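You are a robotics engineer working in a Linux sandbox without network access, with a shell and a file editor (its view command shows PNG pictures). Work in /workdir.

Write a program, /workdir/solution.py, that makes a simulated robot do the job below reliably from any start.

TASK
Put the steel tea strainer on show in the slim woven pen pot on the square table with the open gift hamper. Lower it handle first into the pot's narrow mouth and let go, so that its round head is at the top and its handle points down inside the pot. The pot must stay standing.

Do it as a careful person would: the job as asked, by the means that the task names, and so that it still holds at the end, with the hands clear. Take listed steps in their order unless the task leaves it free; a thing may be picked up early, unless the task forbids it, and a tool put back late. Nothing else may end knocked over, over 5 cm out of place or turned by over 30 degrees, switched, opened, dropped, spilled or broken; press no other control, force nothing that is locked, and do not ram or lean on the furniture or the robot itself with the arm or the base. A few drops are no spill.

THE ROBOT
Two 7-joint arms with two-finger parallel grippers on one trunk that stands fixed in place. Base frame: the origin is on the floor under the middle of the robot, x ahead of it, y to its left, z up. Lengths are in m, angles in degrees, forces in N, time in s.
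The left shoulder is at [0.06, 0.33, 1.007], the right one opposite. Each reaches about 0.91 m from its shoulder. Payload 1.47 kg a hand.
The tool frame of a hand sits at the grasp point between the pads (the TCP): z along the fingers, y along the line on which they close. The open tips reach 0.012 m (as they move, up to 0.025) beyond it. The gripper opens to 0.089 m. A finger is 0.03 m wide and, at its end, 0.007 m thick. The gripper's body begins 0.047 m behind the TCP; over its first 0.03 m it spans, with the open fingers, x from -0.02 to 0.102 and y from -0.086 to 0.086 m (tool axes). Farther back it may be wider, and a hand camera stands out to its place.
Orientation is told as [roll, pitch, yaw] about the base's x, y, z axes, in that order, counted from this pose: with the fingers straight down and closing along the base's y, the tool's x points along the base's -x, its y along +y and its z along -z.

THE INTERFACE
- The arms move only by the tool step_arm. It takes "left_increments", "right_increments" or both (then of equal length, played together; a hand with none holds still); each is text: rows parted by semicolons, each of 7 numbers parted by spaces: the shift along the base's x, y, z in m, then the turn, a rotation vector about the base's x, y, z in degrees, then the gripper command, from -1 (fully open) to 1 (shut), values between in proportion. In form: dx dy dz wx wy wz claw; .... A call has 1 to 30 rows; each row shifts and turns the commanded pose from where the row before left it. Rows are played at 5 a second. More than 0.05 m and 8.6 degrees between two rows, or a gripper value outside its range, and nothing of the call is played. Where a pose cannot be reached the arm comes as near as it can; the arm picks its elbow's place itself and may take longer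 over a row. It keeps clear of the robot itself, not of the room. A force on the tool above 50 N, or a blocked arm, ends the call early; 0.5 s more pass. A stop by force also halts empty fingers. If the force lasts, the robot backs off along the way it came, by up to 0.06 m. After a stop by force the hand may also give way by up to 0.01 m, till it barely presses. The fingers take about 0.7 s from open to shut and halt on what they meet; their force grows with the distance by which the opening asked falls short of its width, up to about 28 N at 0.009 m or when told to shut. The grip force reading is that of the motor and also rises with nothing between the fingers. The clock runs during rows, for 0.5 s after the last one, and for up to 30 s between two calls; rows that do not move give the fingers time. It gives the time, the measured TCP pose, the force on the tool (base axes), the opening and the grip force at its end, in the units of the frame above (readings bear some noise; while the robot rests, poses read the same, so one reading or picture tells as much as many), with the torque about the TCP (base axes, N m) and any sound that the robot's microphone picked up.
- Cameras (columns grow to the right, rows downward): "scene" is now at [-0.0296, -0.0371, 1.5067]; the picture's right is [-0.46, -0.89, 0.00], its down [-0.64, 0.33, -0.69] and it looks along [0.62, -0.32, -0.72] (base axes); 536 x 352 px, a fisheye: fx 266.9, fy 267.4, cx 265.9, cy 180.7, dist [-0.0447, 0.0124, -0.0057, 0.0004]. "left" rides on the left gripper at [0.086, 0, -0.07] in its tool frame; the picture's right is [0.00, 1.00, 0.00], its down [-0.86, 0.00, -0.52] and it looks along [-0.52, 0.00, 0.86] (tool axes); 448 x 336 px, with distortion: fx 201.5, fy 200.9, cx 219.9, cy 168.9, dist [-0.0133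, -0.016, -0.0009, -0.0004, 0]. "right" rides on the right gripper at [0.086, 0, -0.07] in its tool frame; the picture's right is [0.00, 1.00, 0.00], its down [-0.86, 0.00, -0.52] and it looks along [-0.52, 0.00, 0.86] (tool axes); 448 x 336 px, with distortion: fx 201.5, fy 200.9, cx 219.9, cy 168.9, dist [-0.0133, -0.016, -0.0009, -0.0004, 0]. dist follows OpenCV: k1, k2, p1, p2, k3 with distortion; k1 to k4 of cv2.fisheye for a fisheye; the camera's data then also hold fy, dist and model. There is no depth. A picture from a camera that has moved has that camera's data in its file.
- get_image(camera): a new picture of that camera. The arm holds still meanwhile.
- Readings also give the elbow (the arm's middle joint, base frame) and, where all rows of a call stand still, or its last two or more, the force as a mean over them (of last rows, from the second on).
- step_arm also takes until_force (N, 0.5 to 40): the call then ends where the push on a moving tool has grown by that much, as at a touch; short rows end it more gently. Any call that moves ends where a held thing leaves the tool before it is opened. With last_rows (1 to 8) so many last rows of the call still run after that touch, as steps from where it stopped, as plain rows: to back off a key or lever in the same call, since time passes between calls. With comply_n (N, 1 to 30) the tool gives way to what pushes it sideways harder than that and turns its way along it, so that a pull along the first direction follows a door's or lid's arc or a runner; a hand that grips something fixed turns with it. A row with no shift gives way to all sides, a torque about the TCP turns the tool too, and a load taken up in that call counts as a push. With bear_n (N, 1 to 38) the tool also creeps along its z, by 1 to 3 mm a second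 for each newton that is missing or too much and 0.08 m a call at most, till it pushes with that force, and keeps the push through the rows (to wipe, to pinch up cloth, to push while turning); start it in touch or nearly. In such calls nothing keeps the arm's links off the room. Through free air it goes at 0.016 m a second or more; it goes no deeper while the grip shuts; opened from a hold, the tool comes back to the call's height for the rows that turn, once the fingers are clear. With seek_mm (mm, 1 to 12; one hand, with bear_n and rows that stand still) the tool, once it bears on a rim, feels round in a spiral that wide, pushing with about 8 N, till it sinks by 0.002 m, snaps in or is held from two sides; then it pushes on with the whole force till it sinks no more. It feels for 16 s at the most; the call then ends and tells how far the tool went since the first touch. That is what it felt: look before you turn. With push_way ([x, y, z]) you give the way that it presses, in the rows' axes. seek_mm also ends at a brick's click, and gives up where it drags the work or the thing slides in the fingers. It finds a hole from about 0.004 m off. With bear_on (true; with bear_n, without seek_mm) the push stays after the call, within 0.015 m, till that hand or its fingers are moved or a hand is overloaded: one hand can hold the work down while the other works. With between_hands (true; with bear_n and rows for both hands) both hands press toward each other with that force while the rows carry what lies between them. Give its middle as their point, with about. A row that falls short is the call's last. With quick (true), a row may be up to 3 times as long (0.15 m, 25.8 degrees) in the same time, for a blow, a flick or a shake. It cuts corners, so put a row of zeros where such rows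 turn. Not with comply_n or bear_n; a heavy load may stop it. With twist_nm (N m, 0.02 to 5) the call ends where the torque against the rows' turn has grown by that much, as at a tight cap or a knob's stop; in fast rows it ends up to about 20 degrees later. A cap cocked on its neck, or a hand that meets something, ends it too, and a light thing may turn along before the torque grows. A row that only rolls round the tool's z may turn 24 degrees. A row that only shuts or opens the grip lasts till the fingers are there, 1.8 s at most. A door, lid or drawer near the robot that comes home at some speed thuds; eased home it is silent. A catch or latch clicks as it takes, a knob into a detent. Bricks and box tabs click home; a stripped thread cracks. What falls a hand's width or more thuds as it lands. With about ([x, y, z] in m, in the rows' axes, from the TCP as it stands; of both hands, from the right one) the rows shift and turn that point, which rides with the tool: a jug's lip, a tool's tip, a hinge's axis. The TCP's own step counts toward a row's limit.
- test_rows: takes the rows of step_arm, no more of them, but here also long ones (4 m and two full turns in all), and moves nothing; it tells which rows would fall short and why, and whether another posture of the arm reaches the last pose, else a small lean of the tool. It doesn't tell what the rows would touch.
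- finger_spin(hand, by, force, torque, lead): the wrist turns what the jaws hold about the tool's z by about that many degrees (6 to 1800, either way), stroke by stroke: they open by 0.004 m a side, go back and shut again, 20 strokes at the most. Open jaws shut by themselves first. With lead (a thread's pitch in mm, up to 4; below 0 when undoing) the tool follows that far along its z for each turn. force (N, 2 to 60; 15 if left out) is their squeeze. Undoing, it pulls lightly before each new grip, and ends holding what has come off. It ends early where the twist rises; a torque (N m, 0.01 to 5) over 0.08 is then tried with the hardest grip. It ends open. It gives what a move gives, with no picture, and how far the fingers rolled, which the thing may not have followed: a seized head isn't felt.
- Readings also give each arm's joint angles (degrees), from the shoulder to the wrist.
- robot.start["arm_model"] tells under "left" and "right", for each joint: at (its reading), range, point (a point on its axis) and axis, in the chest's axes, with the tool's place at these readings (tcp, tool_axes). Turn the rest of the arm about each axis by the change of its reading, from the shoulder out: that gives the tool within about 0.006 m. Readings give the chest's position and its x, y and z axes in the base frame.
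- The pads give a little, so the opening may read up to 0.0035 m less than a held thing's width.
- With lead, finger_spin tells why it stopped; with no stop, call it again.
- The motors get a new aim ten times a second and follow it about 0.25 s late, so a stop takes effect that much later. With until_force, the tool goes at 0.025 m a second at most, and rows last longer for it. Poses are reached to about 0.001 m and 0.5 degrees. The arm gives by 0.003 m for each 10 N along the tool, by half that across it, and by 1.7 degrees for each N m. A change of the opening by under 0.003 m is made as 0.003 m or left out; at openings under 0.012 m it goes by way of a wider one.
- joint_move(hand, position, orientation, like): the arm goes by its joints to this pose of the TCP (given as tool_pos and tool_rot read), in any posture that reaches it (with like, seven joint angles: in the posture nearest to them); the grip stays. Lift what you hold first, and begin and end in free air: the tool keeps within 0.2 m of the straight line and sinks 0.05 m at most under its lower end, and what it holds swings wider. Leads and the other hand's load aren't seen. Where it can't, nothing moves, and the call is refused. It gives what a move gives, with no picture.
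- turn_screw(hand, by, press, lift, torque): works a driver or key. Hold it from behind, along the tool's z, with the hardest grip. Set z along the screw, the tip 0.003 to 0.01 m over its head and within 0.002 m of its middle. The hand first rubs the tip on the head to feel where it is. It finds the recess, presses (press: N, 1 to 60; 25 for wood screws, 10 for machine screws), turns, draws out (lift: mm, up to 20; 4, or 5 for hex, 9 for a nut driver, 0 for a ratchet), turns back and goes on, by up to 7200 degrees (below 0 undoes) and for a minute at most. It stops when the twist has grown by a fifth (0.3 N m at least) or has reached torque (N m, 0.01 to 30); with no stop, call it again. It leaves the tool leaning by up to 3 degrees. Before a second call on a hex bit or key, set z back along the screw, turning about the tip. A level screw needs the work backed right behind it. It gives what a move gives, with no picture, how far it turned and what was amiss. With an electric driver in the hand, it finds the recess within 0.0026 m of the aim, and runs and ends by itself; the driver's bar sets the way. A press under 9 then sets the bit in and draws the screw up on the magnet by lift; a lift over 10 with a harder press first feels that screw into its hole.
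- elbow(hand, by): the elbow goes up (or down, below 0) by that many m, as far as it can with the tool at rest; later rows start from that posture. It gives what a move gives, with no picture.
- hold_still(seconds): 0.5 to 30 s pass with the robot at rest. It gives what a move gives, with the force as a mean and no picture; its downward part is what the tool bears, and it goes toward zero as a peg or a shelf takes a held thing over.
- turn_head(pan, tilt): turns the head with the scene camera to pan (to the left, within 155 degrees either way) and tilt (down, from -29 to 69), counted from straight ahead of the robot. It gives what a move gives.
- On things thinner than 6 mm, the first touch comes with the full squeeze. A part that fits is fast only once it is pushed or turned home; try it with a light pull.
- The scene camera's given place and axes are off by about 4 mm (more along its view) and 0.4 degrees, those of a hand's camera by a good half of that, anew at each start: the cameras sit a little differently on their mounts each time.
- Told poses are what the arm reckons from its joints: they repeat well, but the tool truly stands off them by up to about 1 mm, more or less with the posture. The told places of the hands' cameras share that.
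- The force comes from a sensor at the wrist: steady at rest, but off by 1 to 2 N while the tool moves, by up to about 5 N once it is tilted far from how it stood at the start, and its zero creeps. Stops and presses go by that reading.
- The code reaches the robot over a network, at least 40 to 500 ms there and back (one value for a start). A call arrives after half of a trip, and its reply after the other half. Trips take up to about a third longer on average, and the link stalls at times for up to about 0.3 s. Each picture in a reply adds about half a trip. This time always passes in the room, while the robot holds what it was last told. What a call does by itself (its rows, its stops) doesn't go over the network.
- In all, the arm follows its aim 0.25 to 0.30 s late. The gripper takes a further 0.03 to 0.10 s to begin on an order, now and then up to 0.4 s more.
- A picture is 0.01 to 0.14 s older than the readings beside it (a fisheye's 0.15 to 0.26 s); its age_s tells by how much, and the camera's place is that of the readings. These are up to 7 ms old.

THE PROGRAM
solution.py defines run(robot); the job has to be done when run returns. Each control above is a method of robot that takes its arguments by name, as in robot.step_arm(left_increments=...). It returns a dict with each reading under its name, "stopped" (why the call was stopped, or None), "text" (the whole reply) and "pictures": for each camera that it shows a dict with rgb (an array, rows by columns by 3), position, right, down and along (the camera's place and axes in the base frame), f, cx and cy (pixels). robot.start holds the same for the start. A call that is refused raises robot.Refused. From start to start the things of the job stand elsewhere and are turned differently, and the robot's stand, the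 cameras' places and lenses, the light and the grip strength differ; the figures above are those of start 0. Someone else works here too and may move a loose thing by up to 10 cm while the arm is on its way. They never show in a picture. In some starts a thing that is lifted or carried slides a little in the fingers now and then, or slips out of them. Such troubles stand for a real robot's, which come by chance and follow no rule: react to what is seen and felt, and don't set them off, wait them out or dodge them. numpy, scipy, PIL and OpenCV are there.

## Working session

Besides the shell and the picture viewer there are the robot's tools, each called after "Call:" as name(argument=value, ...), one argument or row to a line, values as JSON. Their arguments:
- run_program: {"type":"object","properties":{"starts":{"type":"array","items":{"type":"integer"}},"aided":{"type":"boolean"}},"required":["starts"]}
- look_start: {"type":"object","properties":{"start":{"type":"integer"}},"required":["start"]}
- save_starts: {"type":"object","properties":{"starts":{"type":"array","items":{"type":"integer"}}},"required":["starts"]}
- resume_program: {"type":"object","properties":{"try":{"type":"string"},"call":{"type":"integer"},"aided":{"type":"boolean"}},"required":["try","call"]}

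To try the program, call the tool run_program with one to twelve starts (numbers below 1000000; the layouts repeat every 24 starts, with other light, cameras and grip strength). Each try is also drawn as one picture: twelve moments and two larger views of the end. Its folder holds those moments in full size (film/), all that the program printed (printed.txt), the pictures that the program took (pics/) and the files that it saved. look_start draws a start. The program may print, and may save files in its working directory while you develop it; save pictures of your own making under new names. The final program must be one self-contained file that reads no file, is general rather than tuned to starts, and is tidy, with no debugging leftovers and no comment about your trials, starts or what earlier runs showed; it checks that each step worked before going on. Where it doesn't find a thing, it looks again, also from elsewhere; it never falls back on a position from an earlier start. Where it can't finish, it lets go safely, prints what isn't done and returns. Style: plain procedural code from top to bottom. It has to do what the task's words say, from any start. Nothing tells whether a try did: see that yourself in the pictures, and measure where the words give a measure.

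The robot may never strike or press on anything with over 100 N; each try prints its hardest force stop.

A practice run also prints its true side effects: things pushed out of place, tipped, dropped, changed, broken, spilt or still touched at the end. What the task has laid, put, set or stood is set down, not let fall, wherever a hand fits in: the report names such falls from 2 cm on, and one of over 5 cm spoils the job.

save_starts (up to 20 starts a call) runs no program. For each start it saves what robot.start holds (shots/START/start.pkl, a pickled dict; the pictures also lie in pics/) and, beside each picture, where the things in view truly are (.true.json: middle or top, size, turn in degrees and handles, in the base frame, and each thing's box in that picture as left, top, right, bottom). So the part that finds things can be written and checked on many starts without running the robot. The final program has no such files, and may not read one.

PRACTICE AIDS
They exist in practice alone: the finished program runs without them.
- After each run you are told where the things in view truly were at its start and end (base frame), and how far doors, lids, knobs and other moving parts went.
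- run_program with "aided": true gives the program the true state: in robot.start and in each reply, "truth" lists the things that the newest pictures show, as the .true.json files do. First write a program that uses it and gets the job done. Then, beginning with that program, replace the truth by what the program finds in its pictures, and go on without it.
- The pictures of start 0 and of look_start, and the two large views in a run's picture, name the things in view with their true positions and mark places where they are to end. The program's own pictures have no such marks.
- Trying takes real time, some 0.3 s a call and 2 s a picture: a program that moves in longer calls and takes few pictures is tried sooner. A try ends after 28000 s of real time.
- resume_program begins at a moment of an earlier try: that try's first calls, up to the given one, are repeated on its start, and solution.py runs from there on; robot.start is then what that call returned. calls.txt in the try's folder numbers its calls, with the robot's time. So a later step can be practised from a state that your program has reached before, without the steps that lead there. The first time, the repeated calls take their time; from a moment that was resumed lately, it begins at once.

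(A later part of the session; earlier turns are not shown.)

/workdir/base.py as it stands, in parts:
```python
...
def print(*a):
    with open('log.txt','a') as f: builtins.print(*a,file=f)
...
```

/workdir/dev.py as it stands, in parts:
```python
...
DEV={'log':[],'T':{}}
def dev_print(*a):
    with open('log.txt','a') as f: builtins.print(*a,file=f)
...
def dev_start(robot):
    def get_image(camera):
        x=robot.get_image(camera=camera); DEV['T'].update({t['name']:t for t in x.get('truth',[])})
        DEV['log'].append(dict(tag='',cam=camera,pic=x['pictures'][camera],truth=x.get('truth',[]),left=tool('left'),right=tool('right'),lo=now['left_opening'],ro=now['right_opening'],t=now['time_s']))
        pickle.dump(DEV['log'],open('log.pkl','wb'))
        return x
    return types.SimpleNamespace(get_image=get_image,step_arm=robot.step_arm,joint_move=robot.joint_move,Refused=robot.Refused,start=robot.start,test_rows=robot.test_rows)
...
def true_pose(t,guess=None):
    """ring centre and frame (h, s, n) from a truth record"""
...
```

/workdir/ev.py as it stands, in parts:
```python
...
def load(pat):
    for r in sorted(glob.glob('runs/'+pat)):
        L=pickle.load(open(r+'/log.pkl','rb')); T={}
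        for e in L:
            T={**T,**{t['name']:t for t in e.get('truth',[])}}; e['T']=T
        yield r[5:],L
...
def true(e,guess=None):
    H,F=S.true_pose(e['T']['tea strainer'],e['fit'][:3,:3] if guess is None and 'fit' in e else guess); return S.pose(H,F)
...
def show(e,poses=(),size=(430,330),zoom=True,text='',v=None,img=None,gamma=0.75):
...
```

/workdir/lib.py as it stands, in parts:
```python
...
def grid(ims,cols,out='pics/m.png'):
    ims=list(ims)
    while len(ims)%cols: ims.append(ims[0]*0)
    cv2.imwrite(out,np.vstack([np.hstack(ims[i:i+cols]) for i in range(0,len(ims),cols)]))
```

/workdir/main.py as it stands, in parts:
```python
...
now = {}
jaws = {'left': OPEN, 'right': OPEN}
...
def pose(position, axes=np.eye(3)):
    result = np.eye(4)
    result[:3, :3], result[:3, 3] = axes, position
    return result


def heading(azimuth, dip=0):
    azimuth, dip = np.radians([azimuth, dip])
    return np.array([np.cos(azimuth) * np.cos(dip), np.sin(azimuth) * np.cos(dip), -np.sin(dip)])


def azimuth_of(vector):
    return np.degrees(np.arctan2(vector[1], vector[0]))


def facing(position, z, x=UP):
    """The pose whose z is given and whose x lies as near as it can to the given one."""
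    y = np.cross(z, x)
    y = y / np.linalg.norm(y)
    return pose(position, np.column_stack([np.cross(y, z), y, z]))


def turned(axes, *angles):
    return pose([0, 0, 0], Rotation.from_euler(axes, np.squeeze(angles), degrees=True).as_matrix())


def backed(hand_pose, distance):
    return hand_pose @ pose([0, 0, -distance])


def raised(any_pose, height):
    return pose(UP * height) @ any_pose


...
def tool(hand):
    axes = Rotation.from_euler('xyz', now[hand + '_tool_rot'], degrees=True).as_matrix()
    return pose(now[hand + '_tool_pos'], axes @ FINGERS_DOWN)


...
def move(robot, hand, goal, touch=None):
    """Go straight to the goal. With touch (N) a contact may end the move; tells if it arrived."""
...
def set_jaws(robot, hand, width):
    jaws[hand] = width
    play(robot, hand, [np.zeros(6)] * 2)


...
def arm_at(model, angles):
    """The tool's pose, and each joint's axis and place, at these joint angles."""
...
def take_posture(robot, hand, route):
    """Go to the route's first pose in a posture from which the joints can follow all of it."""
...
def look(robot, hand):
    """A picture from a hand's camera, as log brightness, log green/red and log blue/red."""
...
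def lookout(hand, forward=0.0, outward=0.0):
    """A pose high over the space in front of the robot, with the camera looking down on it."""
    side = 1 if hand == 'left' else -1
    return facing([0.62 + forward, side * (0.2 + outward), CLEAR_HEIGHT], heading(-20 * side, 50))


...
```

Call:
run_program(
  starts=[21,10,11,8],
  aided=true,
)

```text
start 21: the program ran to its end; ended at 132 s after 76 calls; force stops 0; side effects: none; picture: runs/017_start21/film.png
truly, at the start (base frame, m): tea strainer middle [0.605, 0.314, 0.65], turned -135.0 degrees; woven pen pot middle [0.604, 0.076, 0.683], turned -141.0 degrees; agarbatti stick middle [0.546, 0.191, 0.712], turned -135.0 degrees; incense box middle [0.704, 0.038, 0.737], turned -143.0 degrees; oval woven mat middle [0.595, 0.279, 0.623], turned -135.0 degrees; snack jar middle [0.783, 0.292, 0.718], turned -162.0 degrees; snack jar middle [0.798, 0.369, 0.717], turned -170.0 degrees; incense holder middle [0.539, 0.185, 0.641], turned -135.0 degrees; snack jar middle [0.767, 0.166, 0.726], turned -146.0 degrees; incense box middle [0.852, 0.268, 0.756], turned -115.0 degrees; snack jar middle [0.862, 0.335, 0.736], turned -178.0 degrees; spice jar middle [0.823, 0.212, 0.725], turned -154.0 degrees
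truly, at the end (base frame, m): tea strainer middle [0.614, 0.07, 0.72], turned -114.0 degrees; woven pen pot middle [0.614, 0.07, 0.682], turned -158.0 degrees; agarbatti stick middle [0.546, 0.186, 0.712], turned -137.0 degrees; incense box middle [0.704, 0.038, 0.737], turned -143.0 degrees; incense holder middle [0.54, 0.18, 0.641], turned -137.0 degrees; oval woven mat middle [0.598, 0.272, 0.623], turned -137.0 degrees; snack jar middle [0.767, 0.166, 0.726], turned -146.0 degrees; snack jar middle [0.783, 0.292, 0.718], turned -162.0 degrees
The strainer stands in the pen pot.

start 10: the program ran to its end; ended at 248 s after 145 calls; force stops 0; side effects: strainer is still touched; picture: runs/017_start10/film.png
truly, at the start (base frame, m): tea strainer middle [0.636, 0.07, 0.65], turned -135.0 degrees; woven pen pot middle [0.67, -0.129, 0.683], turned -54.0 degrees; agarbatti stick middle [0.576, -0.053, 0.712], turned -135.0 degrees; incense box middle [0.735, -0.206, 0.737], turned -143.0 degrees; snack jar middle [0.828, 0.125, 0.717], turned -170.0 degrees; snack jar middle [0.814, 0.048, 0.718], turned -162.0 degrees; oval woven mat middle [0.626, 0.035, 0.623], turned -135.0 degrees; incense box middle [0.882, 0.024, 0.756], turned -115.0 degrees; snack jar middle [0.892, 0.091, 0.736], turned -178.0 degrees; incense holder middle [0.57, -0.059, 0.641], turned -135.0 degrees; snack jar middle [0.797, -0.078, 0.726], turned -146.0 degrees; spice jar middle [0.853, -0.032, 0.725], turned -154.0 degrees; hamper insert middle [0.84, 0.012, 0.654], turned -102.0 degrees
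truly, at the end (base frame, m): tea strainer middle [0.682, -0.15, 0.914], turned 141.0 degrees; woven pen pot middle [0.67, -0.129, 0.683], turned -54.0 degrees; incense box middle [0.735, -0.206, 0.737], turned -143.0 degrees; snack jar middle [0.797, -0.078, 0.726], turned -146.0 degrees; agarbatti stick middle [0.576, -0.053, 0.712], turned -135.0 degrees; spice jar middle [0.853, -0.032, 0.725], turned -154.0 degrees; snack jar middle [0.814, 0.048, 0.718], turned -162.0 degrees; incense box middle [0.882, 0.024, 0.756], turned -115.0 degrees; incense holder middle [0.57, -0.059, 0.641], turned -135.0 degrees; oval woven mat middle [0.626, 0.035, 0.623], turned -135.0 degrees; hamper lid middle [0.955, -0.012, 0.763], turned -102.0 degrees; hamper insert middle [0.84, 0.012, 0.654], turned -102.0 degrees; snack jar middle [0.892, 0.091, 0.736], turned -178.0 degrees; snack jar middle [0.828, 0.125, 0.717], turned -170.0 degrees; hamper box middle [0.866, 0.007, 0.672], turned -102.0 degrees
Setback: the strainer is not where it was
Setback: the handle is not to be seen below the right hand
Setback: the handle is not to be seen below the right hand
Setback: the handle is not to be seen below the right hand
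Setback: the handle is not to be seen below the right hand
Setback: the handle is not to be seen below the right hand
Not done: the strainer is not in the pen pot.

start 11: the program ran to its end; ended at 224 s after 117 calls; force stops 0; side effects: none; picture: runs/017_start11/film.png
truly, at the start (base frame, m): tea strainer middle [0.822, 0.027, 0.65], turned -135.0 degrees; woven pen pot middle [0.868, -0.167, 0.683], turned -135.0 degrees; agarbatti stick middle [0.762, -0.096, 0.712], turned -135.0 degrees; incense holder middle [0.756, -0.102, 0.641], turned -135.0 degrees
truly, at the end (base frame, m): tea strainer middle [0.849, 0.015, 0.65], turned -135.0 degrees; woven pen pot middle [0.868, -0.167, 0.683], turned -135.0 degrees; agarbatti stick middle [0.762, -0.096, 0.712], turned -135.0 degrees; incense box middle [0.921, -0.249, 0.737], turned -143.0 degrees; incense holder middle [0.756, -0.102, 0.641], turned -135.0 degrees; snack jar middle [0.983, -0.121, 0.726], turned -146.0 degrees
Setback: the strainer is not where it was
Setback: the left arm cannot reach all that it has to
Setback: the left arm cannot reach all that it has to
Setback: the left arm cannot reach all that it has to
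Setback: the left arm cannot reach all that it has to
Setback: the left arm cannot reach all that it has to
Not done: the strainer is not in the pen pot.

start 8: the program ran to its end; ended at 146 s after 75 calls; force stops 0; side effects: none; picture: runs/017_start8/film.png
truly, at the start (base frame, m): tea strainer middle [0.803, -0.025, 0.65], turned -135.0 degrees; woven pen pot middle [0.849, -0.219, 0.683], turned -135.0 degrees; agarbatti stick middle [0.743, -0.148, 0.712], turned -135.0 degrees
truly, at the end (base frame, m): tea strainer middle [0.85, -0.235, 0.719], turned 119.0 degrees; woven pen pot middle [0.849, -0.231, 0.682], turned -149.0 degrees; agarbatti stick middle [0.744, -0.152, 0.712], turned -137.0 degrees; incense box middle [0.902, -0.3, 0.737], turned -143.0 degrees; incense holder middle [0.737, -0.158, 0.641], turned -137.0 degrees; snack jar middle [0.964, -0.173, 0.726], turned -146.0 degrees; oval woven mat middle [0.796, -0.065, 0.623], turned -137.0 degrees; snack jar middle [0.981, -0.046, 0.718], turned -162.0 degrees; snack jar middle [0.995, 0.03, 0.717], turned -170.0 degrees; spice jar middle [1.02, -0.126, 0.725], turned -154.0 degrees; incense box middle [1.049, -0.071, 0.756], turned -115.0 degrees; snack jar middle [1.059, -0.004, 0.736], turned -178.0 degrees
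The strainer stands in the pen pot.
```

```bash
cd /workdir && for s in 21 10 11 8; do echo "== $s"; grep -v '^  [lr] \|weave\|FIT stop' runs/017_start$s/log.txt | cut -c1-130 | awk '!/^posture left -/ || c++<2' | head -44; done
```

```text
== 21
posture left 38.0 [-78.  25.  92. 127. -52.  20.  29.]
posture right 33.0 [-80.  18.  92. 129. -38.  15.  19.]
POT survey 0.44 [0.61  0.076 0.748] err [6. 0. 3.]
FIT survey 0.83 [0.581 0.278 0.666] [ 0.69  0.68 -0.24] 0.47 0.38 err ring [ 1 -8  6] tip [ 1 -9  6]
posture left 9.0 [ 16.  -1.  -2. 130.  20.  12. -24.]
posture right 17.0 [-80.  18.  92. 129. -38.  15.  19.]
FIT   all [0.579 0.283 0.662] [ 0.69  0.68 -0.24] 0.56 0.82 err ring [ 5 -4  2] tip [ 5 -4  2]
FIT   all [0.579 0.283 0.659] [ 0.69  0.68 -0.24] 0.54 0.68 err ring [ 5 -4  0] tip [ 5 -5  0]
FIT   all [0.578 0.281 0.66 ] [ 0.69  0.68 -0.24] 0.49 0.66 err ring [ 3 -4  0] tip [ 3 -5  0]
ground 0.0017
HOLD before [ 0.0619 -0.0085  0.0178] 0.12 0.0296
HOLD lifted [ 0.0607 -0.0001  0.0233] 0.02 0.003
FIT offer [0.596 0.261 0.87 ] [-0.23  0.24 -0.94] 0.84 err ring [-1  2 -1] tip [-4 30  3]
lean -19
FIT offer [0.582 0.278 0.863] [-0.18  0.18 -0.97] 0.63 err ring [1 2 2] tip [-3 36  2]
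FIT offer [0.581 0.278 0.863] [-0.16  0.17 -0.97] 0.60 err ring [2 2 1] tip [-2 34  2]
FIT offer [0.581 0.277 0.861] [-0.19  0.19 -0.96] 0.58 err ring [3 2 0] tip [-2 39  1]
POT close 0.67 [0.605 0.08  0.751] err [1. 4. 6.]
FIT hold [0.61  0.083 0.946] [ 0.15 -0.19 -0.97] 0.19 0.40 0.94 err ring [-1 -1  6] tip [-1 -6  4]
FIT hold [0.604 0.078 0.912] [ 0.01  0.01 -1.  ] 0.22 0.42 0.87 err ring [ 4 -1  5] tip [ 4 -6  5]
FIT hold [0.606 0.08  0.902] [-0.01 -0.01 -1.  ] 0.24 0.29 0.83 err ring [ 3 -2  5] tip [ 3 -6  4]
FIT hold [0.604 0.081 0.859] [ 0.    0.02 -1.  ] 0.22 -0.05 0.69 err ring [ 4 -1  4] tip [ 4 -4  5]
FIT down [0.604 0.08  0.767] [-0.  0. -1.]  err ring [ 3 -1  5] tip [ 3 -8  5] foot [0.628, 0.821]
FIT end [0.619 0.067 0.77 ] [-0.07  0.07 -1.  ] 0.74 0.63 err ring [-4  3  1] tip [-5 -7  3]
== 10
posture left 33.0 [-80.  18.  92. 129. -38.  15.  19.]
posture right 38.0 [-78.  25.  92. 127. -52.  20.  29.]
POT survey 0.66 [ 0.67  -0.125  0.748] err [0. 4. 3.]
FIT survey 0.79 [0.605 0.041 0.663] [ 0.69  0.68 -0.24] 0.54 0.68 err ring [2 2 2] tip [2 0 2]
posture left 25.0 [-78.  25.  92. 127. -52.  20.  29.]
posture right 23.0 [-83.  11.  95. 130. -18.  11.   5.]
FIT   all [0.604 0.039 0.662] [ 0.69  0.68 -0.24] 0.63 0.77 err ring [0 1 1] tip [ 0 -1  1]
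SETBACK the strainer is not where it was
posture left 38.0 [-78.  25.  92. 127. -52.  20.  29.]
posture right 33.0 [-80.  18.  92. 129. -38.  15.  19.]
POT survey 0.63 [ 0.67  -0.125  0.748] err [0. 4. 3.]
FIT survey 0.72 [0.629 0.018 0.665] [ 0.65  0.72 -0.24] 0.57 0.45 err ring [3 1 4] tip [3 2 4]
posture left 31.0 [-78.  23.  91. 127. -49.  18.  27.]
posture right 22.0 [-83.  11.  95. 130. -18.  11.   5.]
FIT   all [0.626 0.017 0.661] [ 0.67  0.7  -0.24] 0.65 0.21 err ring [1 2 0] tip [ 1 -3  0]
FIT   all [0.626 0.016 0.659] [ 0.7   0.67 -0.24] 0.57 -0.01 err ring [ 1  2 -1] tip [ 1 -8 -1]
FIT   all [0.627 0.015 0.661] [ 0.66  0.71 -0.24] 0.49 0.10 err ring [0 0 0] tip [ 0 -2  0]
ground 0.0078
HOLD before [ 0.0593 -0.0084  0.0309] 0.49 0.0296
HOLD lifted [ 0.063  -0.0009  0.0362] 0.52 0.0027
FIT offer [0.63  0.015 0.866] [-0.02  0.02 -1.  ] 0.63 err ring [-3  0 -2] tip [-17  60   0]
lean -2
FIT offer [0.629 0.016 0.866] [-0.01  0.01 -1.  ] 0.72 err ring [-3 -1  0] tip [-17  60   1]
FIT offer [0.629 0.015 0.866] [-0.02  0.01 -1.  ] 0.74 err ring [-3  0 -2] tip [-17  60   0]
FIT offer [0.629 0.015 0.866] [-0.03  0.03 -1.  ] 0.68 err ring [-3 -1 -1] tip [-19  64   1]
POT close 0.69 [ 0.668 -0.127  0.748] err [-2.  2.  3.]
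FIT hold [ 0.669 -0.125  0.939] [ 0.45  0.08 -0.89] 0.46 0.60 -0.07 err ring [-7 -2 -1] tip [-37  58  62]
SETBACK the handle is not to be seen below the right hand
POT close 0.70 [ 0.668 -0.127  0.748] err [-2.  2.  3.]
FIT hold [ 0.669 -0.127  0.936] [ 0.05 -0.14 -0.99] 0.62 -0.09 0.44 err ring [-3 -1 -2] tip [-17  59  -3]
FIT hold [ 0.67  -0.126  0.91 ] [ 0.47  0.18 -0.87] 0.51 0.55 -0.04 err ring [-1  0  0] tip [-33  54  71]
SETBACK the handle is not to be seen below the right hand
POT close 0.76 [ 0.668 -0.127  0.748] err [-2.  2.  3.]
FIT hold [ 0.67  -0.126  0.934] [ 0.48  0.02 -0.87] 0.51 0.55 -0.08 err ring [-1 -2  0] tip [-28  50  63]
SETBACK the handle is not to be seen below the right hand
POT close 0.74 [ 0.668 -0.127  0.748] err [-2.  2.  3.]
FIT hold [ 0.668 -0.126  0.935] [-0.    0.02 -1.  ] 0.58 -0.05 0.45 err ring [-3  0 -2] tip [-27  79  -2]
FIT hold [ 0.67  -0.127  0.911] [ 0.51  0.06 -0.86] 0.49 0.56 -0.04 err ring [-1  0  1] tip [-34  56  71]
SETBACK the handle is not to be seen below the right hand
POT close 0.77 [ 0.668 -0.127  0.748] err [-2.  2.  3.]
FIT hold [ 0.668 -0.126  0.933] [-0.05  0.08 -1.  ] 0.57 0.07 0.42 err ring [-1  0 -1] tip [-33  88  -5]
FIT hold [ 0.668 -0.128  0.915] [ 0.07 -0.06 -1.  ] 0.42 -0.07 0.18 err ring [-3 -2 -2] tip [-29  79   0]
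FIT hold [ 0.669 -0.126  0.899] [ 0.45 -0.01 -0.89] 0.39 0.29 -0.11 err ring [-3 -2  0] tip [-23  44  55]
SETBACK the handle is not to be seen below the right hand
== 11
posture left 33.0 [-80.  18.  92. 129. -38.  15.  19.]
posture right 38.0 [-78.  25.  92. 127. -52.  20.  29.]
POT survey 0.66 [ 0.862 -0.164  0.748] err [-6.  3.  3.]
FIT survey 0.78 [ 0.788 -0.005  0.657] [ 0.69  0.68 -0.24] 0.55 0.52 err ring [-1  1 -5] tip [-1  0 -4]
posture left 14.0 [ 16.  -1.  -2. 130.  20.  12. -24.]
posture right 26.0 [-83.  11.  95. 130. -18.  11.   5.]
FIT   all [ 0.789 -0.006  0.664] [ 0.7   0.67 -0.24] 0.59 0.67 err ring [-2  0  2] tip [-2 -2  2]
SETBACK the strainer is not where it was
posture left 33.0 [-80.  18.  92. 129. -38.  15.  19.]
posture right 33.0 [-80.  18.  92. 129. -38.  15.  19.]
POT survey 0.65 [ 0.862 -0.164  0.748] err [-6.  3.  3.]
FIT survey 0.76 [ 0.817 -0.018  0.652] [ 0.65  0.72 -0.24] 0.46 0.23 err ring [ 1 -1 -9] tip [ 0  8 -9]
posture left -inf [-80.  17.  92. 129. -35.  14.  17.]
posture left -inf [  6.  -1.   8. 130.  20.  12. -24.]
SETBACK the left arm cannot reach all that it has to
posture left 38.0 [-78.  25.  92. 127. -52.  20.  29.]
posture right 38.0 [-78.  25.  92. 127. -52.  20.  29.]
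POT survey 0.65 [ 0.862 -0.164  0.748] err [-6.  3.  3.]
FIT survey 0.77 [ 0.815 -0.017  0.652] [ 0.66  0.71 -0.24] 0.43 0.21 err ring [ 0  1 -9] tip [ 0  7 -9]
SETBACK the left arm cannot reach all that it has to
posture left 38.0 [-78.  25.  92. 127. -52.  20.  29.]
posture right 38.0 [-78.  25.  92. 127. -52.  20.  29.]
POT survey 0.63 [ 0.862 -0.164  0.748] err [-6.  3.  3.]
FIT survey 0.76 [ 0.816 -0.018  0.653] [ 0.65  0.72 -0.24] 0.47 0.17 err ring [ 1  0 -8] tip [ 1  8 -8]
SETBACK the left arm cannot reach all that it has to
posture left 38.0 [-78.  25.  92. 127. -52.  20.  29.]
posture right 38.0 [-78.  25.  92. 127. -52.  20.  29.]
POT survey 0.65 [ 0.862 -0.164  0.748] err [-6.  3.  3.]
FIT survey 0.78 [ 0.816 -0.018  0.652] [ 0.65  0.72 -0.24] 0.46 0.21 err ring [ 0  0 -9] tip [ 0  8 -9]
SETBACK the left arm cannot reach all that it has to
posture left 38.0 [-78.  25.  92. 127. -52.  20.  29.]
posture right 38.0 [-78.  25.  92. 127. -52.  20.  29.]
POT survey 0.66 [ 0.862 -0.164  0.748] err [-6.  3.  3.]
FIT survey 0.77 [ 0.817 -0.018  0.653] [ 0.65  0.72 -0.24] 0.47 0.17 err ring [ 1 -1 -8] tip [ 0  7 -8]
SETBACK the left arm cannot reach all that it has to
== 8
posture left 33.0 [-80.  18.  92. 129. -38.  15.  19.]
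posture right 38.0 [-78.  25.  92. 127. -52.  20.  29.]
POT survey 0.70 [ 0.85  -0.215  0.748] err [1. 4. 3.]
FIT survey 0.65 [ 0.775 -0.053  0.663] [ 0.7   0.67 -0.24] 0.60 0.47 err ring [5 0 3] tip [ 4 -3  3]
posture left 14.0 [ 24.  -1. -11. 130.  19.  12. -24.]
posture right 25.0 [-83.  11.  95. 130. -18.  11.   5.]
FIT   all [ 0.773 -0.055  0.657] [ 0.69  0.68 -0.24] 0.61 0.72 err ring [ 3  1 -3] tip [ 3 -1 -3]
FIT   all [ 0.772 -0.054  0.658] [ 0.7   0.67 -0.24] 0.56 0.65 err ring [ 3  2 -2] tip [ 3 -1 -2]
FIT   all [ 0.772 -0.054  0.658] [ 0.69  0.68 -0.24] 0.53 0.50 err ring [ 3  1 -2] tip [ 3 -1 -2]
ground 0.0036
HOLD before [ 0.0597 -0.0094  0.0142] 0.15 0.0295
HOLD lifted [ 0.0593 -0.0005  0.0159] 0.07 0.0028
FIT offer [ 0.784 -0.06   0.866] [-0.14  0.14 -0.98] 0.70 err ring [1 1 2] tip [ 0 20 -2]
lean -11
FIT offer [ 0.783 -0.061  0.865] [-0.17  0.17 -0.97] 0.61 err ring [3 0 1] tip [ 0 25 -4]
FIT offer [ 0.782 -0.062  0.865] [-0.16  0.16 -0.97] 0.60 err ring [3 0 0] tip [ 0 24 -5]
FIT offer [ 0.78  -0.062  0.865] [-0.18  0.18 -0.97] 0.55 err ring [ 3  1 -2] tip [ 0 29 -8]
POT close 0.66 [ 0.851 -0.214  0.745] err [2. 5. 0.]
FIT hold [ 0.856 -0.214  0.933] [ 0.05 -0.2  -0.98] 0.16 0.94 0.64 err ring [4 2 3] tip [4 0 4]
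FIT hold [ 0.853 -0.215  0.909] [-0.02 -0.   -1.  ] 0.17 0.95 0.64 err ring [4 0 5] tip [ 4 -1  4]
FIT hold [ 0.85  -0.215  0.895] [ 0.    0.01 -1.  ] 0.23 0.70 0.52 err ring [ 4 -1  3] tip [4 0 4]
FIT hold [ 0.85  -0.215  0.851] [-0.01  0.08 -1.  ] 0.33 0.15 0.30 err ring [8 0 2] tip [ 8 11  1]
FIT down [ 0.851 -0.214  0.765] [-0.  0. -1.]  err ring [ 4 -1  3] tip [ 4 -1  3] foot [0.627, 0.818]
FIT end [ 0.855 -0.224  0.762] [ 0.02  0.11 -0.99] 0.66 0.76 err ring [2 2 0] tip [-6 48  4]
```

```bash
cd /workdir && for s in 21 10 8; do echo "== $s"; grep -B5 -A4 '^ground' runs/017_start$s/log.txt | grep -v FIT| cut -c1-140; grep -B3 -A3 '^FIT down' runs/017_start$s/log.txt | grep -v FIT| cut -c1-140; done; cat > t.py <<'E'
import cv2,glob
from lib import grid
fs=sorted(glob.glob('runs/017_start10/film/*.png')); print(fs)
E
python t.py
```

```text
== 21
  l 41.6 [0.5977, 0.3435, 0.6681] [-26, 51, 6, 116, 106, 56, -65] 0.0296 [0.1, 0.1, 0.4] 
  l 43.3 [0.5971, 0.3429, 0.6691] [-25, 50, 6, 116, 106, 56, -65] 0.0296 [-0.1, -0.2, -0.2] 
  l 45.0 [0.598, 0.3422, 0.6592] [-25, 52, 6, 115, 106, 56, -65] 0.0296 [0.0, 0.0, 1.1] stopped in row 5 (left hand): the force on the tool 
ground 0.0017
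  l 46.0 [0.5971, 0.3423, 0.6606] [-26, 52, 6, 116, 107, 56, -66] 0.0296 [0.0, 0.1, 0.0] 
  l 48.6 [0.6134, 0.3266, 0.6611] [-24, 52, 8, 114, 108, 54, -65] 0.0296 [-0.1, -0.1, 0.1] stopped in row 11 (left hand): the force on the t
HOLD before [ 0.0619 -0.0085  0.0178] 0.12 0.0296
  l 50.1 [0.6133, 0.3266, 0.6609] [-24, 52, 8, 113, 108, 54, -64] 0.003 [0.0, -0.1, 0.0] 
  r 104.4 [0.5954, 0.0773, 0.7668] [11, 57, 31, 114, 4, -41, -15] 0.0673 [-0.7, 2.2, -0.7] stopped in row 29 (right hand): the force on the 
  r 105.4 [0.5951, 0.0765, 0.7689] [11, 56, 31, 114, 4, -41, -15] 0.0673 [-0.9, 2.1, -0.7] 
  r 106.6 [0.5955, 0.076, 0.7692] [11, 56, 31, 114, 4, -41, -15] 0.0847 [-0.6, 2.8, -0.6] 
  r 108.4 [0.5331, 0.0185, 0.8427] [0, 37, 37, 138, 2, -44, -9] 0.0847 [-0.7, 2.4, -1.0] 
== 10
  l 93.3 [0.6458, 0.0773, 0.6683] [-8, 77, 20, 101, -43, -49, 89] 0.0296 [0.3, 0.3, 0.0] 
  l 95.0 [0.6433, 0.0766, 0.6695] [-7, 76, 20, 104, -36, -51, 86] 0.0296 [0.4, 0.2, -0.2] 
  l 96.3 [0.6437, 0.0768, 0.6661] [-7, 76, 20, 103, -36, -51, 86] 0.0296 [0.7, 0.2, 0.2] stopped in row 4 (left hand): the force on the tool
ground 0.0078
  l 97.3 [0.6438, 0.0764, 0.6676] [-7, 77, 20, 103, -36, -52, 86] 0.0296 [0.5, 0.4, -0.1] 
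  l 100.2 [0.6651, 0.0564, 0.6674] [-5, 79, 22, 97, -35, -48, 86] 0.0296 [0.3, 0.3, -0.1] 
HOLD before [ 0.0593 -0.0084  0.0309] 0.49 0.0296
  l 101.6 [0.6651, 0.0564, 0.6673] [-5, 79, 22, 97, -35, -48, 86] 0.0032 [0.4, 0.4, -0.1] 
== 8
  l 48.1 [0.7917, 0.0065, 0.6665] [-8, 102, 72, 60, 27, -8, -13] 0.0295 [-0.1, -0.1, -0.8] 
  l 50.6 [0.7921, 0.0064, 0.6672] [-8, 102, 72, 60, 27, -8, -13] 0.0295 [-0.2, 0.0, -0.5] 
  l 52.5 [0.7925, 0.0068, 0.6591] [-7, 104, 74, 58, 26, -8, -14] 0.0295 [-0.1, -0.3, 0.4] stopped in row 6 (left hand): the force on the too
ground 0.0036
  l 53.8 [0.7912, 0.0061, 0.6601] [-8, 104, 74, 59, 26, -9, -14] 0.0295 [-0.2, -0.1, -0.4] 
  l 57.0 [0.8132, -0.0148, 0.6622] [5, 103, 65, 40, 28, 1, -4] 0.0295 [0.1, 0.1, 0.3] 
HOLD before [ 0.0597 -0.0094  0.0142] 0.15 0.0295
  l 58.6 [0.8131, -0.0147, 0.6621] [5, 103, 66, 40, 28, 1, -4] 0.0028 [-0.3, 0.1, -0.6] 
  r 116.7 [0.8411, -0.2156, 0.7678] [1, 66, 6, 80, -17, -24, 19] 0.0672 [3.8, -1.5, -1.0] stopped in row 28 (right hand): the force on the t
  r 117.9 [0.8402, -0.2154, 0.7698] [1, 66, 6, 81, -17, -24, 19] 0.0672 [3.4, -1.6, -2.3] 
  r 119.3 [0.8402, -0.2153, 0.7699] [1, 66, 6, 81, -17, -24, 19] 0.0848 [3.6, -1.3, -1.9] 
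  r 121.3 [0.7581, -0.2371, 0.843] [-1, 43, 4, 111, -17, -32, 19] 0.0848 [3.6, -1.8, -1.5] 
['runs/017_start10/film/00_0s.png', 'runs/017_start10/film/01_31s.png', 'runs/017_start10/film/02_45s.png', 'runs/017_start10/film/03_65s.png', 'runs/017_start10/film/04_82s.png', 'runs/017_start10/film/05_100s.png', 'runs/017_start10/film/06_115s.png', 'runs/017_start10/film/07_138s.png', 'runs/017_start10/film/08_156s.png', 'runs/017_start10/film/09_189s.png', 'runs/017_start10/film/10_211s.png', 'runs/017_start10/film/11_248s.png']
```

```bash
cd /workdir && sed -n 1,25p chain.py; cat > t.py <<'E'
import pickle,glob,json,numpy as np,solution as S
st=pickle.load(open('shots/0/start.pkl','rb')); S.now.update(st)
m=st['arm_model']['left']
rng=np.random.default_rng(0)
from scipy.optimize import minimize
sh=S.arm_at(m,np.zeros(7))[2][0]; print(sh, S.arm_at(m,np.zeros(7))[2])
r=minimize(lambda q:-np.linalg.norm(S.arm_at(m,q)[0][:3,3]-np.array([.06,.33,1.007])),np.array([0,40,0,30,0,10,0.]),method='Powell'); print(r.fun,r.x)
for s in range(24):
    T={}
    for f in glob.glob('shots/%d/pics/*.true.json'%s):
        j=json.load(open(f)); j=j if isinstance(j,list) else j.get('things',j)
        for t in j: T[t['name']]=t
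    if 'tea strainer' in T:
        c=np.array(T['tea strainer']['centre']); H=c+[-.032,-.032,.011]; G=H+[.039,.039,0]
        print(s,np.round(H,3),'%.3f'%np.linalg.norm(G-[.06,.33,1.007]),end=' | ')
    else: print(s,'-',end=' | ')
E
python t.py; grep -h 'FIT survey' runs/0{09,10,11,17}*/log.txt | wc -l
```

```text
from ctl import *
np.set_printoptions(precision=0,suppress=True,linewidth=170)
UP=np.array([0,0,1.]); LO,HI=np.array(AM['left']['range']).T
def track(h,q,poses):
    worst=1e3; out=[]; where=None
    for k,(p1,R1) in enumerate(poses):
        p0,Ra,_,_=fk(h,q); w=Rot.from_matrix(R1@Ra.T).as_rotvec()
        n=int(max(2,np.ceil(np.linalg.norm(p1-p0)/0.02),np.ceil(np.degrees(np.linalg.norm(w))/5)))
        for i in list(range(1,n+1))+[n,n]:
            p=p0+(p1-p0)*i/n; R=Rot.from_rotvec(w*i/n).as_matrix()@Ra
            pp,RR,ax,pt=fk(h,q)
            e=np.r_[p-pp,0.3*Rot.from_matrix(R@RR.T).as_rotvec()]
            J=np.vstack([np.cross(ax,pp-pt).T,0.3*ax.T])
            q=q+np.degrees(J.T@np.linalg.solve(J@J.T+1e-4*np.eye(6),e))
            m=np.minimum(q-LO,HI-q)
            if m.min()<worst: worst=m.min(); where=(k,int(m.argmin())+1)
        if np.linalg.norm(e)>0.003: return -99,(k,'far'),out
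        out.append(q)
    return worst,where,out
def manifold(h,p,R,q,step=12,n=12):
    q=sim(h,np.array(q,float),p,R); res=[q]
    for sg in (1,-1):
        c=q; prev=None; side=[]
        for i in range(n*4):
            pp,RR,ax,pt=fk(h,c); J=np.vstack([np.cross(ax,pp-pt).T,0.3*ax.T]); v=np.linalg.svd(J)[2][-1]
[0.06   0.3301 1.0069] [[ 0.06        0.3301      1.0069    ]
 [ 0.06        0.3301      1.0069    ]
 [ 0.05992258  0.3300568   1.29991337]
 [ 0.11246552  0.3300516   1.29991689]
 [ 0.03481499  0.33002783  1.64237807]
 [ 0.03481499  0.33002783  1.64237807]
 [-0.04123091  0.32997019  1.7394352 ]]
-0.9073385944511098 [-1.01866418e+02  1.40872062e+02  1.21503436e+02  2.29473082e+01
  5.29358967e-02  4.37572153e+00 -1.76486712e+02]
0 [0.643 0.141 0.661] 0.727 | 1 [0.616 0.05  0.661] 0.729 | 2 [0.768 0.016 0.661] 0.868 | 3 [0.662 0.026 0.661] 0.775 | 4 [0.639 0.073 0.661] 0.741 | 5 [0.691 0.023 0.661] 0.800 | 6 [0.664 0.028 0.661] 0.776 | 7 [0.658 0.022 0.661] 0.773 | 8 [ 0.771 -0.057  0.661] 0.896 | 9 [0.805 0.169 0.661] 0.866 | 10 [0.604 0.038 0.661] 0.724 | 11 [ 0.79  -0.005  0.661] 0.894 | 12 [0.779 0.143 0.661] 0.846 | 13 [0.735 0.049 0.661] 0.830 | 14 [ 0.662 -0.045  0.661] 0.802 | 15 [0.696 0.159 0.661] 0.770 | 16 [0.735 0.099 0.661] 0.816 | 17 [0.754 0.117 0.661] 0.829 | 18 [0.638 0.076 0.661] 0.739 | 19 [0.599 0.186 0.661] 0.682 | 20 [0.663 0.051 0.661] 0.768 | 21 [0.573 0.282 0.661] 0.652 | 22 [0.619 0.054 0.661] 0.730 | 23 [0.784 0.071 0.661] 0.866 | 27
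```

```bash
cd /workdir && grep -n 'SETBACK\|FIT survey' -B1 runs/017_start11/log.txt | head -12 | cut -c1-120; sed -n 34,48p runs/017_start11/calls.txt | tr '\n' ';'; cat > x1.py <<'E'

def run(robot):
    now.update(robot.start); robot=dev_start(robot)
    def tell(tag):
        look(robot,'left')
        t=DEV['T']['tea strainer']; dev_print(tag,{k:t[k] for k in ('centre','yaw','tilt','foot_top_z','handles')},now['left_gripper_force'])
        return pose(*true_pose(t,turned('ZY',45,14)[:3,:3]))
    strainer=tell('start')
    across=azimuth_of(strainer[:3,0])-90
    pinch=backed(facing((strainer@[0,0.033,0,1])[:3],heading(across,63),strainer[:3,0]),0.011)
    take_posture(robot,'left',[lookout('left'),backed(pinch,0.1),pinch])
    move(robot,'left',backed(pinch,0.1)); set_jaws(robot,'left',0.03); tell('above')
    move(robot,'left',backed(pinch,0.03)); tell('near')
    move(robot,'left',pinch,touch=3); tell('in')
    set_jaws(robot,'left',0); tell('shut')
    g=pose(-0.05*heading(across))@pinch
    move(robot,'left',raised(pinch,0.006)); tell('up')
    move(robot,'left',raised(g,0.006)); tell('pulled')
    move(robot,'left',g,touch=3); tell('down')
    set_jaws(robot,'left',0.03); tell('open')
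    move(robot,'left',backed(g,0.08)); tell('away')
E
cat main.py dev.py x1.py > solution.py
```

```text
11-POT survey 0.66 [ 0.862 -0.164  0.748] err [-6.  3.  3.]
12:FIT survey 0.78 [ 0.788 -0.005  0.657] [ 0.69  0.68 -0.24] 0.55 0.52 err ring [-1  1 -5] tip [-1  0 -4]
--
21-FIT stop 1 [ 0.779 -0.003  0.665] [ 0.73  0.64 -0.24] 0.15 -0.05 err ring [-17  37  -2] tip [-18  27  -1]
22:SETBACK the strainer is not where it was
--
38-POT survey 0.65 [ 0.862 -0.164  0.748] err [-6.  3.  3.]
39:FIT survey 0.76 [ 0.817 -0.018  0.652] [ 0.65  0.72 -0.24] 0.46 0.23 err ring [ 1 -1 -9] tip [ 0  8 -9]
--
60-posture left -inf [-44.  -2.  58. 130.  25.  12. -28.]
61:SETBACK the left arm cannot reach all that it has to
--
34 76.0 s step_arm;35 76.4 s get_image;36 78.3 s step_arm;37 78.6 s get_image;38 80.7 s step_arm;39 81.1 s get_image;40 83.2 s step_arm;41 83.6 s get_image;42 94.1 s step_arm;43 95.4 s step_arm;44 96.7 s step_arm;45 98.0 s step_arm;46 99.6 s joint_move;47 101.2 s joint_move;48 102.6 s step_arm;
```

Call:
resume_program(
  try="017_start11",
  call=41,
  aided=true,
)

```text
start 11: the program ran to its end; ended at 112 s after 21 calls; force stops 0; side effects: none; picture: runs/018_start11/film.png
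truly, at the start (base frame, m): tea strainer middle [0.822, 0.027, 0.65], turned -135.0 degrees; woven pen pot middle [0.868, -0.167, 0.683], turned -135.0 degrees; agarbatti stick middle [0.762, -0.096, 0.712], turned -135.0 degrees; incense holder middle [0.756, -0.102, 0.641], turned -135.0 degrees
truly, at the end (base frame, m): tea strainer middle [0.816, 0.052, 0.65], turned -131.0 degrees; woven pen pot middle [0.868, -0.167, 0.683], turned -135.0 degrees; oval woven mat middle [0.812, -0.008, 0.623], turned -135.0 degrees; agarbatti stick middle [0.762, -0.096, 0.712], turned -135.0 degrees; incense holder middle [0.756, -0.102, 0.641], turned -135.0 degrees; snack jar middle [1.0, 0.005, 0.718], turned -162.0 degrees; snack jar middle [1.014, 0.082, 0.717], turned -170.0 degrees; snack jar middle [0.983, -0.121, 0.726], turned -146.0 degrees; hamper insert middle [1.026, -0.031, 0.654], turned -102.0 degrees; spice jar middle [1.039, -0.075, 0.725], turned -154.0 degrees; incense box middle [0.921, -0.249, 0.737], turned -143.0 degrees; snack jar middle [1.078, 0.048, 0.736], turned -178.0 degrees; display table middle [0.963, -0.075, 0.31], turned -135.0 degrees; incense box middle [1.068, -0.019, 0.756], turned -115.0 degrees; hamper box middle [1.052, -0.037, 0.672], turned -102.0 degrees; hamper lid middle [1.141, -0.055, 0.763], turned -102.0 degrees
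```

```bash
cd /workdir && cat runs/018*/log.txt | cut -c1-170; cat > t.py <<'E'
from ev import *
for n,L in load('018*'): grid([show(e,[],size=(448,336)) for e in L[1:7]],3)
E
python t.py
```

```text
start {'centre': [0.849, 0.015, 0.65], 'yaw': -135.0, 'tilt': 3, 'foot_top_z': [0.625, 0.675], 'handles': [[0.878, 0.044, 0.64]]} 0.2
posture left 30.0 [-80.  18.  92. 129. -38.  15.  19.]
  l 86.1 [0.6196, 0.1998, 0.9993] [-80, 18, 92, 129, -39, 15, 20] 0.0888 [0.4, 0.5, -0.1] 
  l 90.1 [0.7582, 0.0414, 0.7616] [-1, 63, 31, 72, -27, 28, 83] 0.0888 [0.5, 0.4, -0.2] 
  l 92.0 [0.7582, 0.0416, 0.7619] [-1, 63, 31, 72, -27, 27, 84] 0.0297 [0.4, 0.3, -0.1] 
above {'centre': [0.849, 0.015, 0.65], 'yaw': -135.0, 'tilt': 3, 'foot_top_z': [0.625, 0.675], 'handles': [[0.878, 0.044, 0.64]]} 0.0
  l 94.3 [0.7816, 0.0193, 0.6992] [5, 78, 31, 54, -28, 30, 80] 0.0297 [0.5, 0.3, 0.1] 
near {'centre': [0.849, 0.015, 0.65], 'yaw': -135.0, 'tilt': 3, 'foot_top_z': [0.625, 0.675], 'handles': [[0.878, 0.044, 0.64]]} 0.0
  l 98.0 [0.7901, 0.0095, 0.6722] [10, 87, 31, 39, -27, 34, 77] 0.0297 [0.6, 0.4, 0.2] 
in {'centre': [0.849, 0.015, 0.65], 'yaw': -135.0, 'tilt': 3, 'foot_top_z': [0.625, 0.675], 'handles': [[0.878, 0.044, 0.64]]} 0.0
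  l 100.3 [0.79, 0.0095, 0.6722] [10, 87, 31, 39, -27, 34, 77] 0.0075 [0.5, 0.4, 0.1] 
shut {'centre': [0.847, 0.021, 0.655], 'yaw': -129.0, 'tilt': 17, 'foot_top_z': [0.623, 0.688], 'handles': [[0.874, 0.05, 0.646]]} 28.2
  l 102.2 [0.7909, 0.0101, 0.678] [10, 86, 31, 40, -27, 34, 78] 0.0072 [0.4, 0.1, 0.0] 
up {'centre': [0.848, 0.023, 0.663], 'yaw': -127.0, 'tilt': 17, 'foot_top_z': [0.628, 0.699], 'handles': [[0.874, 0.053, 0.656]]} 27.7
  l 104.3 [0.7554, 0.0448, 0.6791] [1, 73, 29, 68, -30, 21, 82] 0.0072 [0.6, 0.4, -0.5] 
pulled {'centre': [0.812, 0.057, 0.664], 'yaw': -128.0, 'tilt': 17, 'foot_top_z': [0.629, 0.699], 'handles': [[0.839, 0.087, 0.656]]} 27.8
  l 106.6 [0.7548, 0.0447, 0.6725] [2, 74, 28, 68, -30, 21, 83] 0.0072 [0.1, 0.5, -0.1] 
down {'centre': [0.811, 0.057, 0.657], 'yaw': -127.0, 'tilt': 17, 'foot_top_z': [0.622, 0.692], 'handles': [[0.838, 0.088, 0.649]]} 27.8
  l 108.7 [0.7546, 0.0446, 0.6723] [2, 74, 28, 68, -30, 21, 83] 0.03 [0.4, 0.5, 0.2] 
open {'centre': [0.816, 0.052, 0.65], 'yaw': -131.0, 'tilt': 3, 'foot_top_z': [0.624, 0.675], 'handles': [[0.842, 0.083, 0.64]]} 0.2
  l 111.2 [0.7295, 0.0705, 0.7442] [-6, 59, 32, 85, -31, 20, 85] 0.0303 [0.3, 0.4, 0.1] 
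away {'centre': [0.816, 0.052, 0.65], 'yaw': -131.0, 'tilt': 3, 'foot_top_z': [0.624, 0.675], 'handles': [[0.842, 0.083, 0.64]]} 0.1
```

View /workdir/pics/m.png

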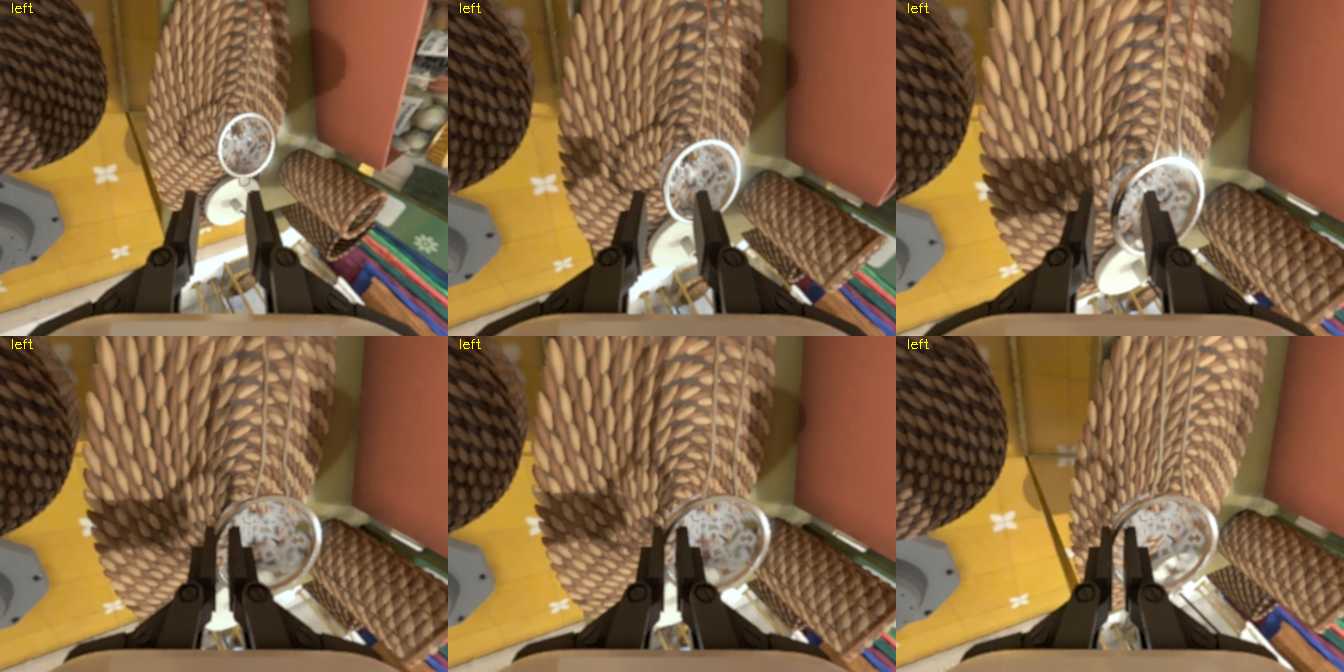

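```bash
cd /workdir && grep -n ' 95.0 s' runs/017_start10/calls.txt; cat > x1.py <<'E'

def run(robot):
    now.update(robot.start); robot=dev_start(robot)
    jaws['left']=0.03
    p=tool('left')[:3,3]-0.004*heading(-45); p[2]=0.675
    for dip in (25,25,25,20,20,15,10):
        T=facing(p,heading(-45,dip),heading(45,14))
        move(robot,'left',raised(T,0.004 if dip<20 else -0.003))
        for k in range(2):
            move(robot,'left',raised(T,-0.03),touch=2.5)
            dev_print('TOUCH',dip,'%.4f'%(tool('left')[2,3]-0.626),now['left_torque'],now['left_force'])
        move(robot,'left',raised(T,0.004),touch=20)
E
cat main.py dev.py x1.py > solution.py
```

```text
54:54 95.0 s step_arm
```

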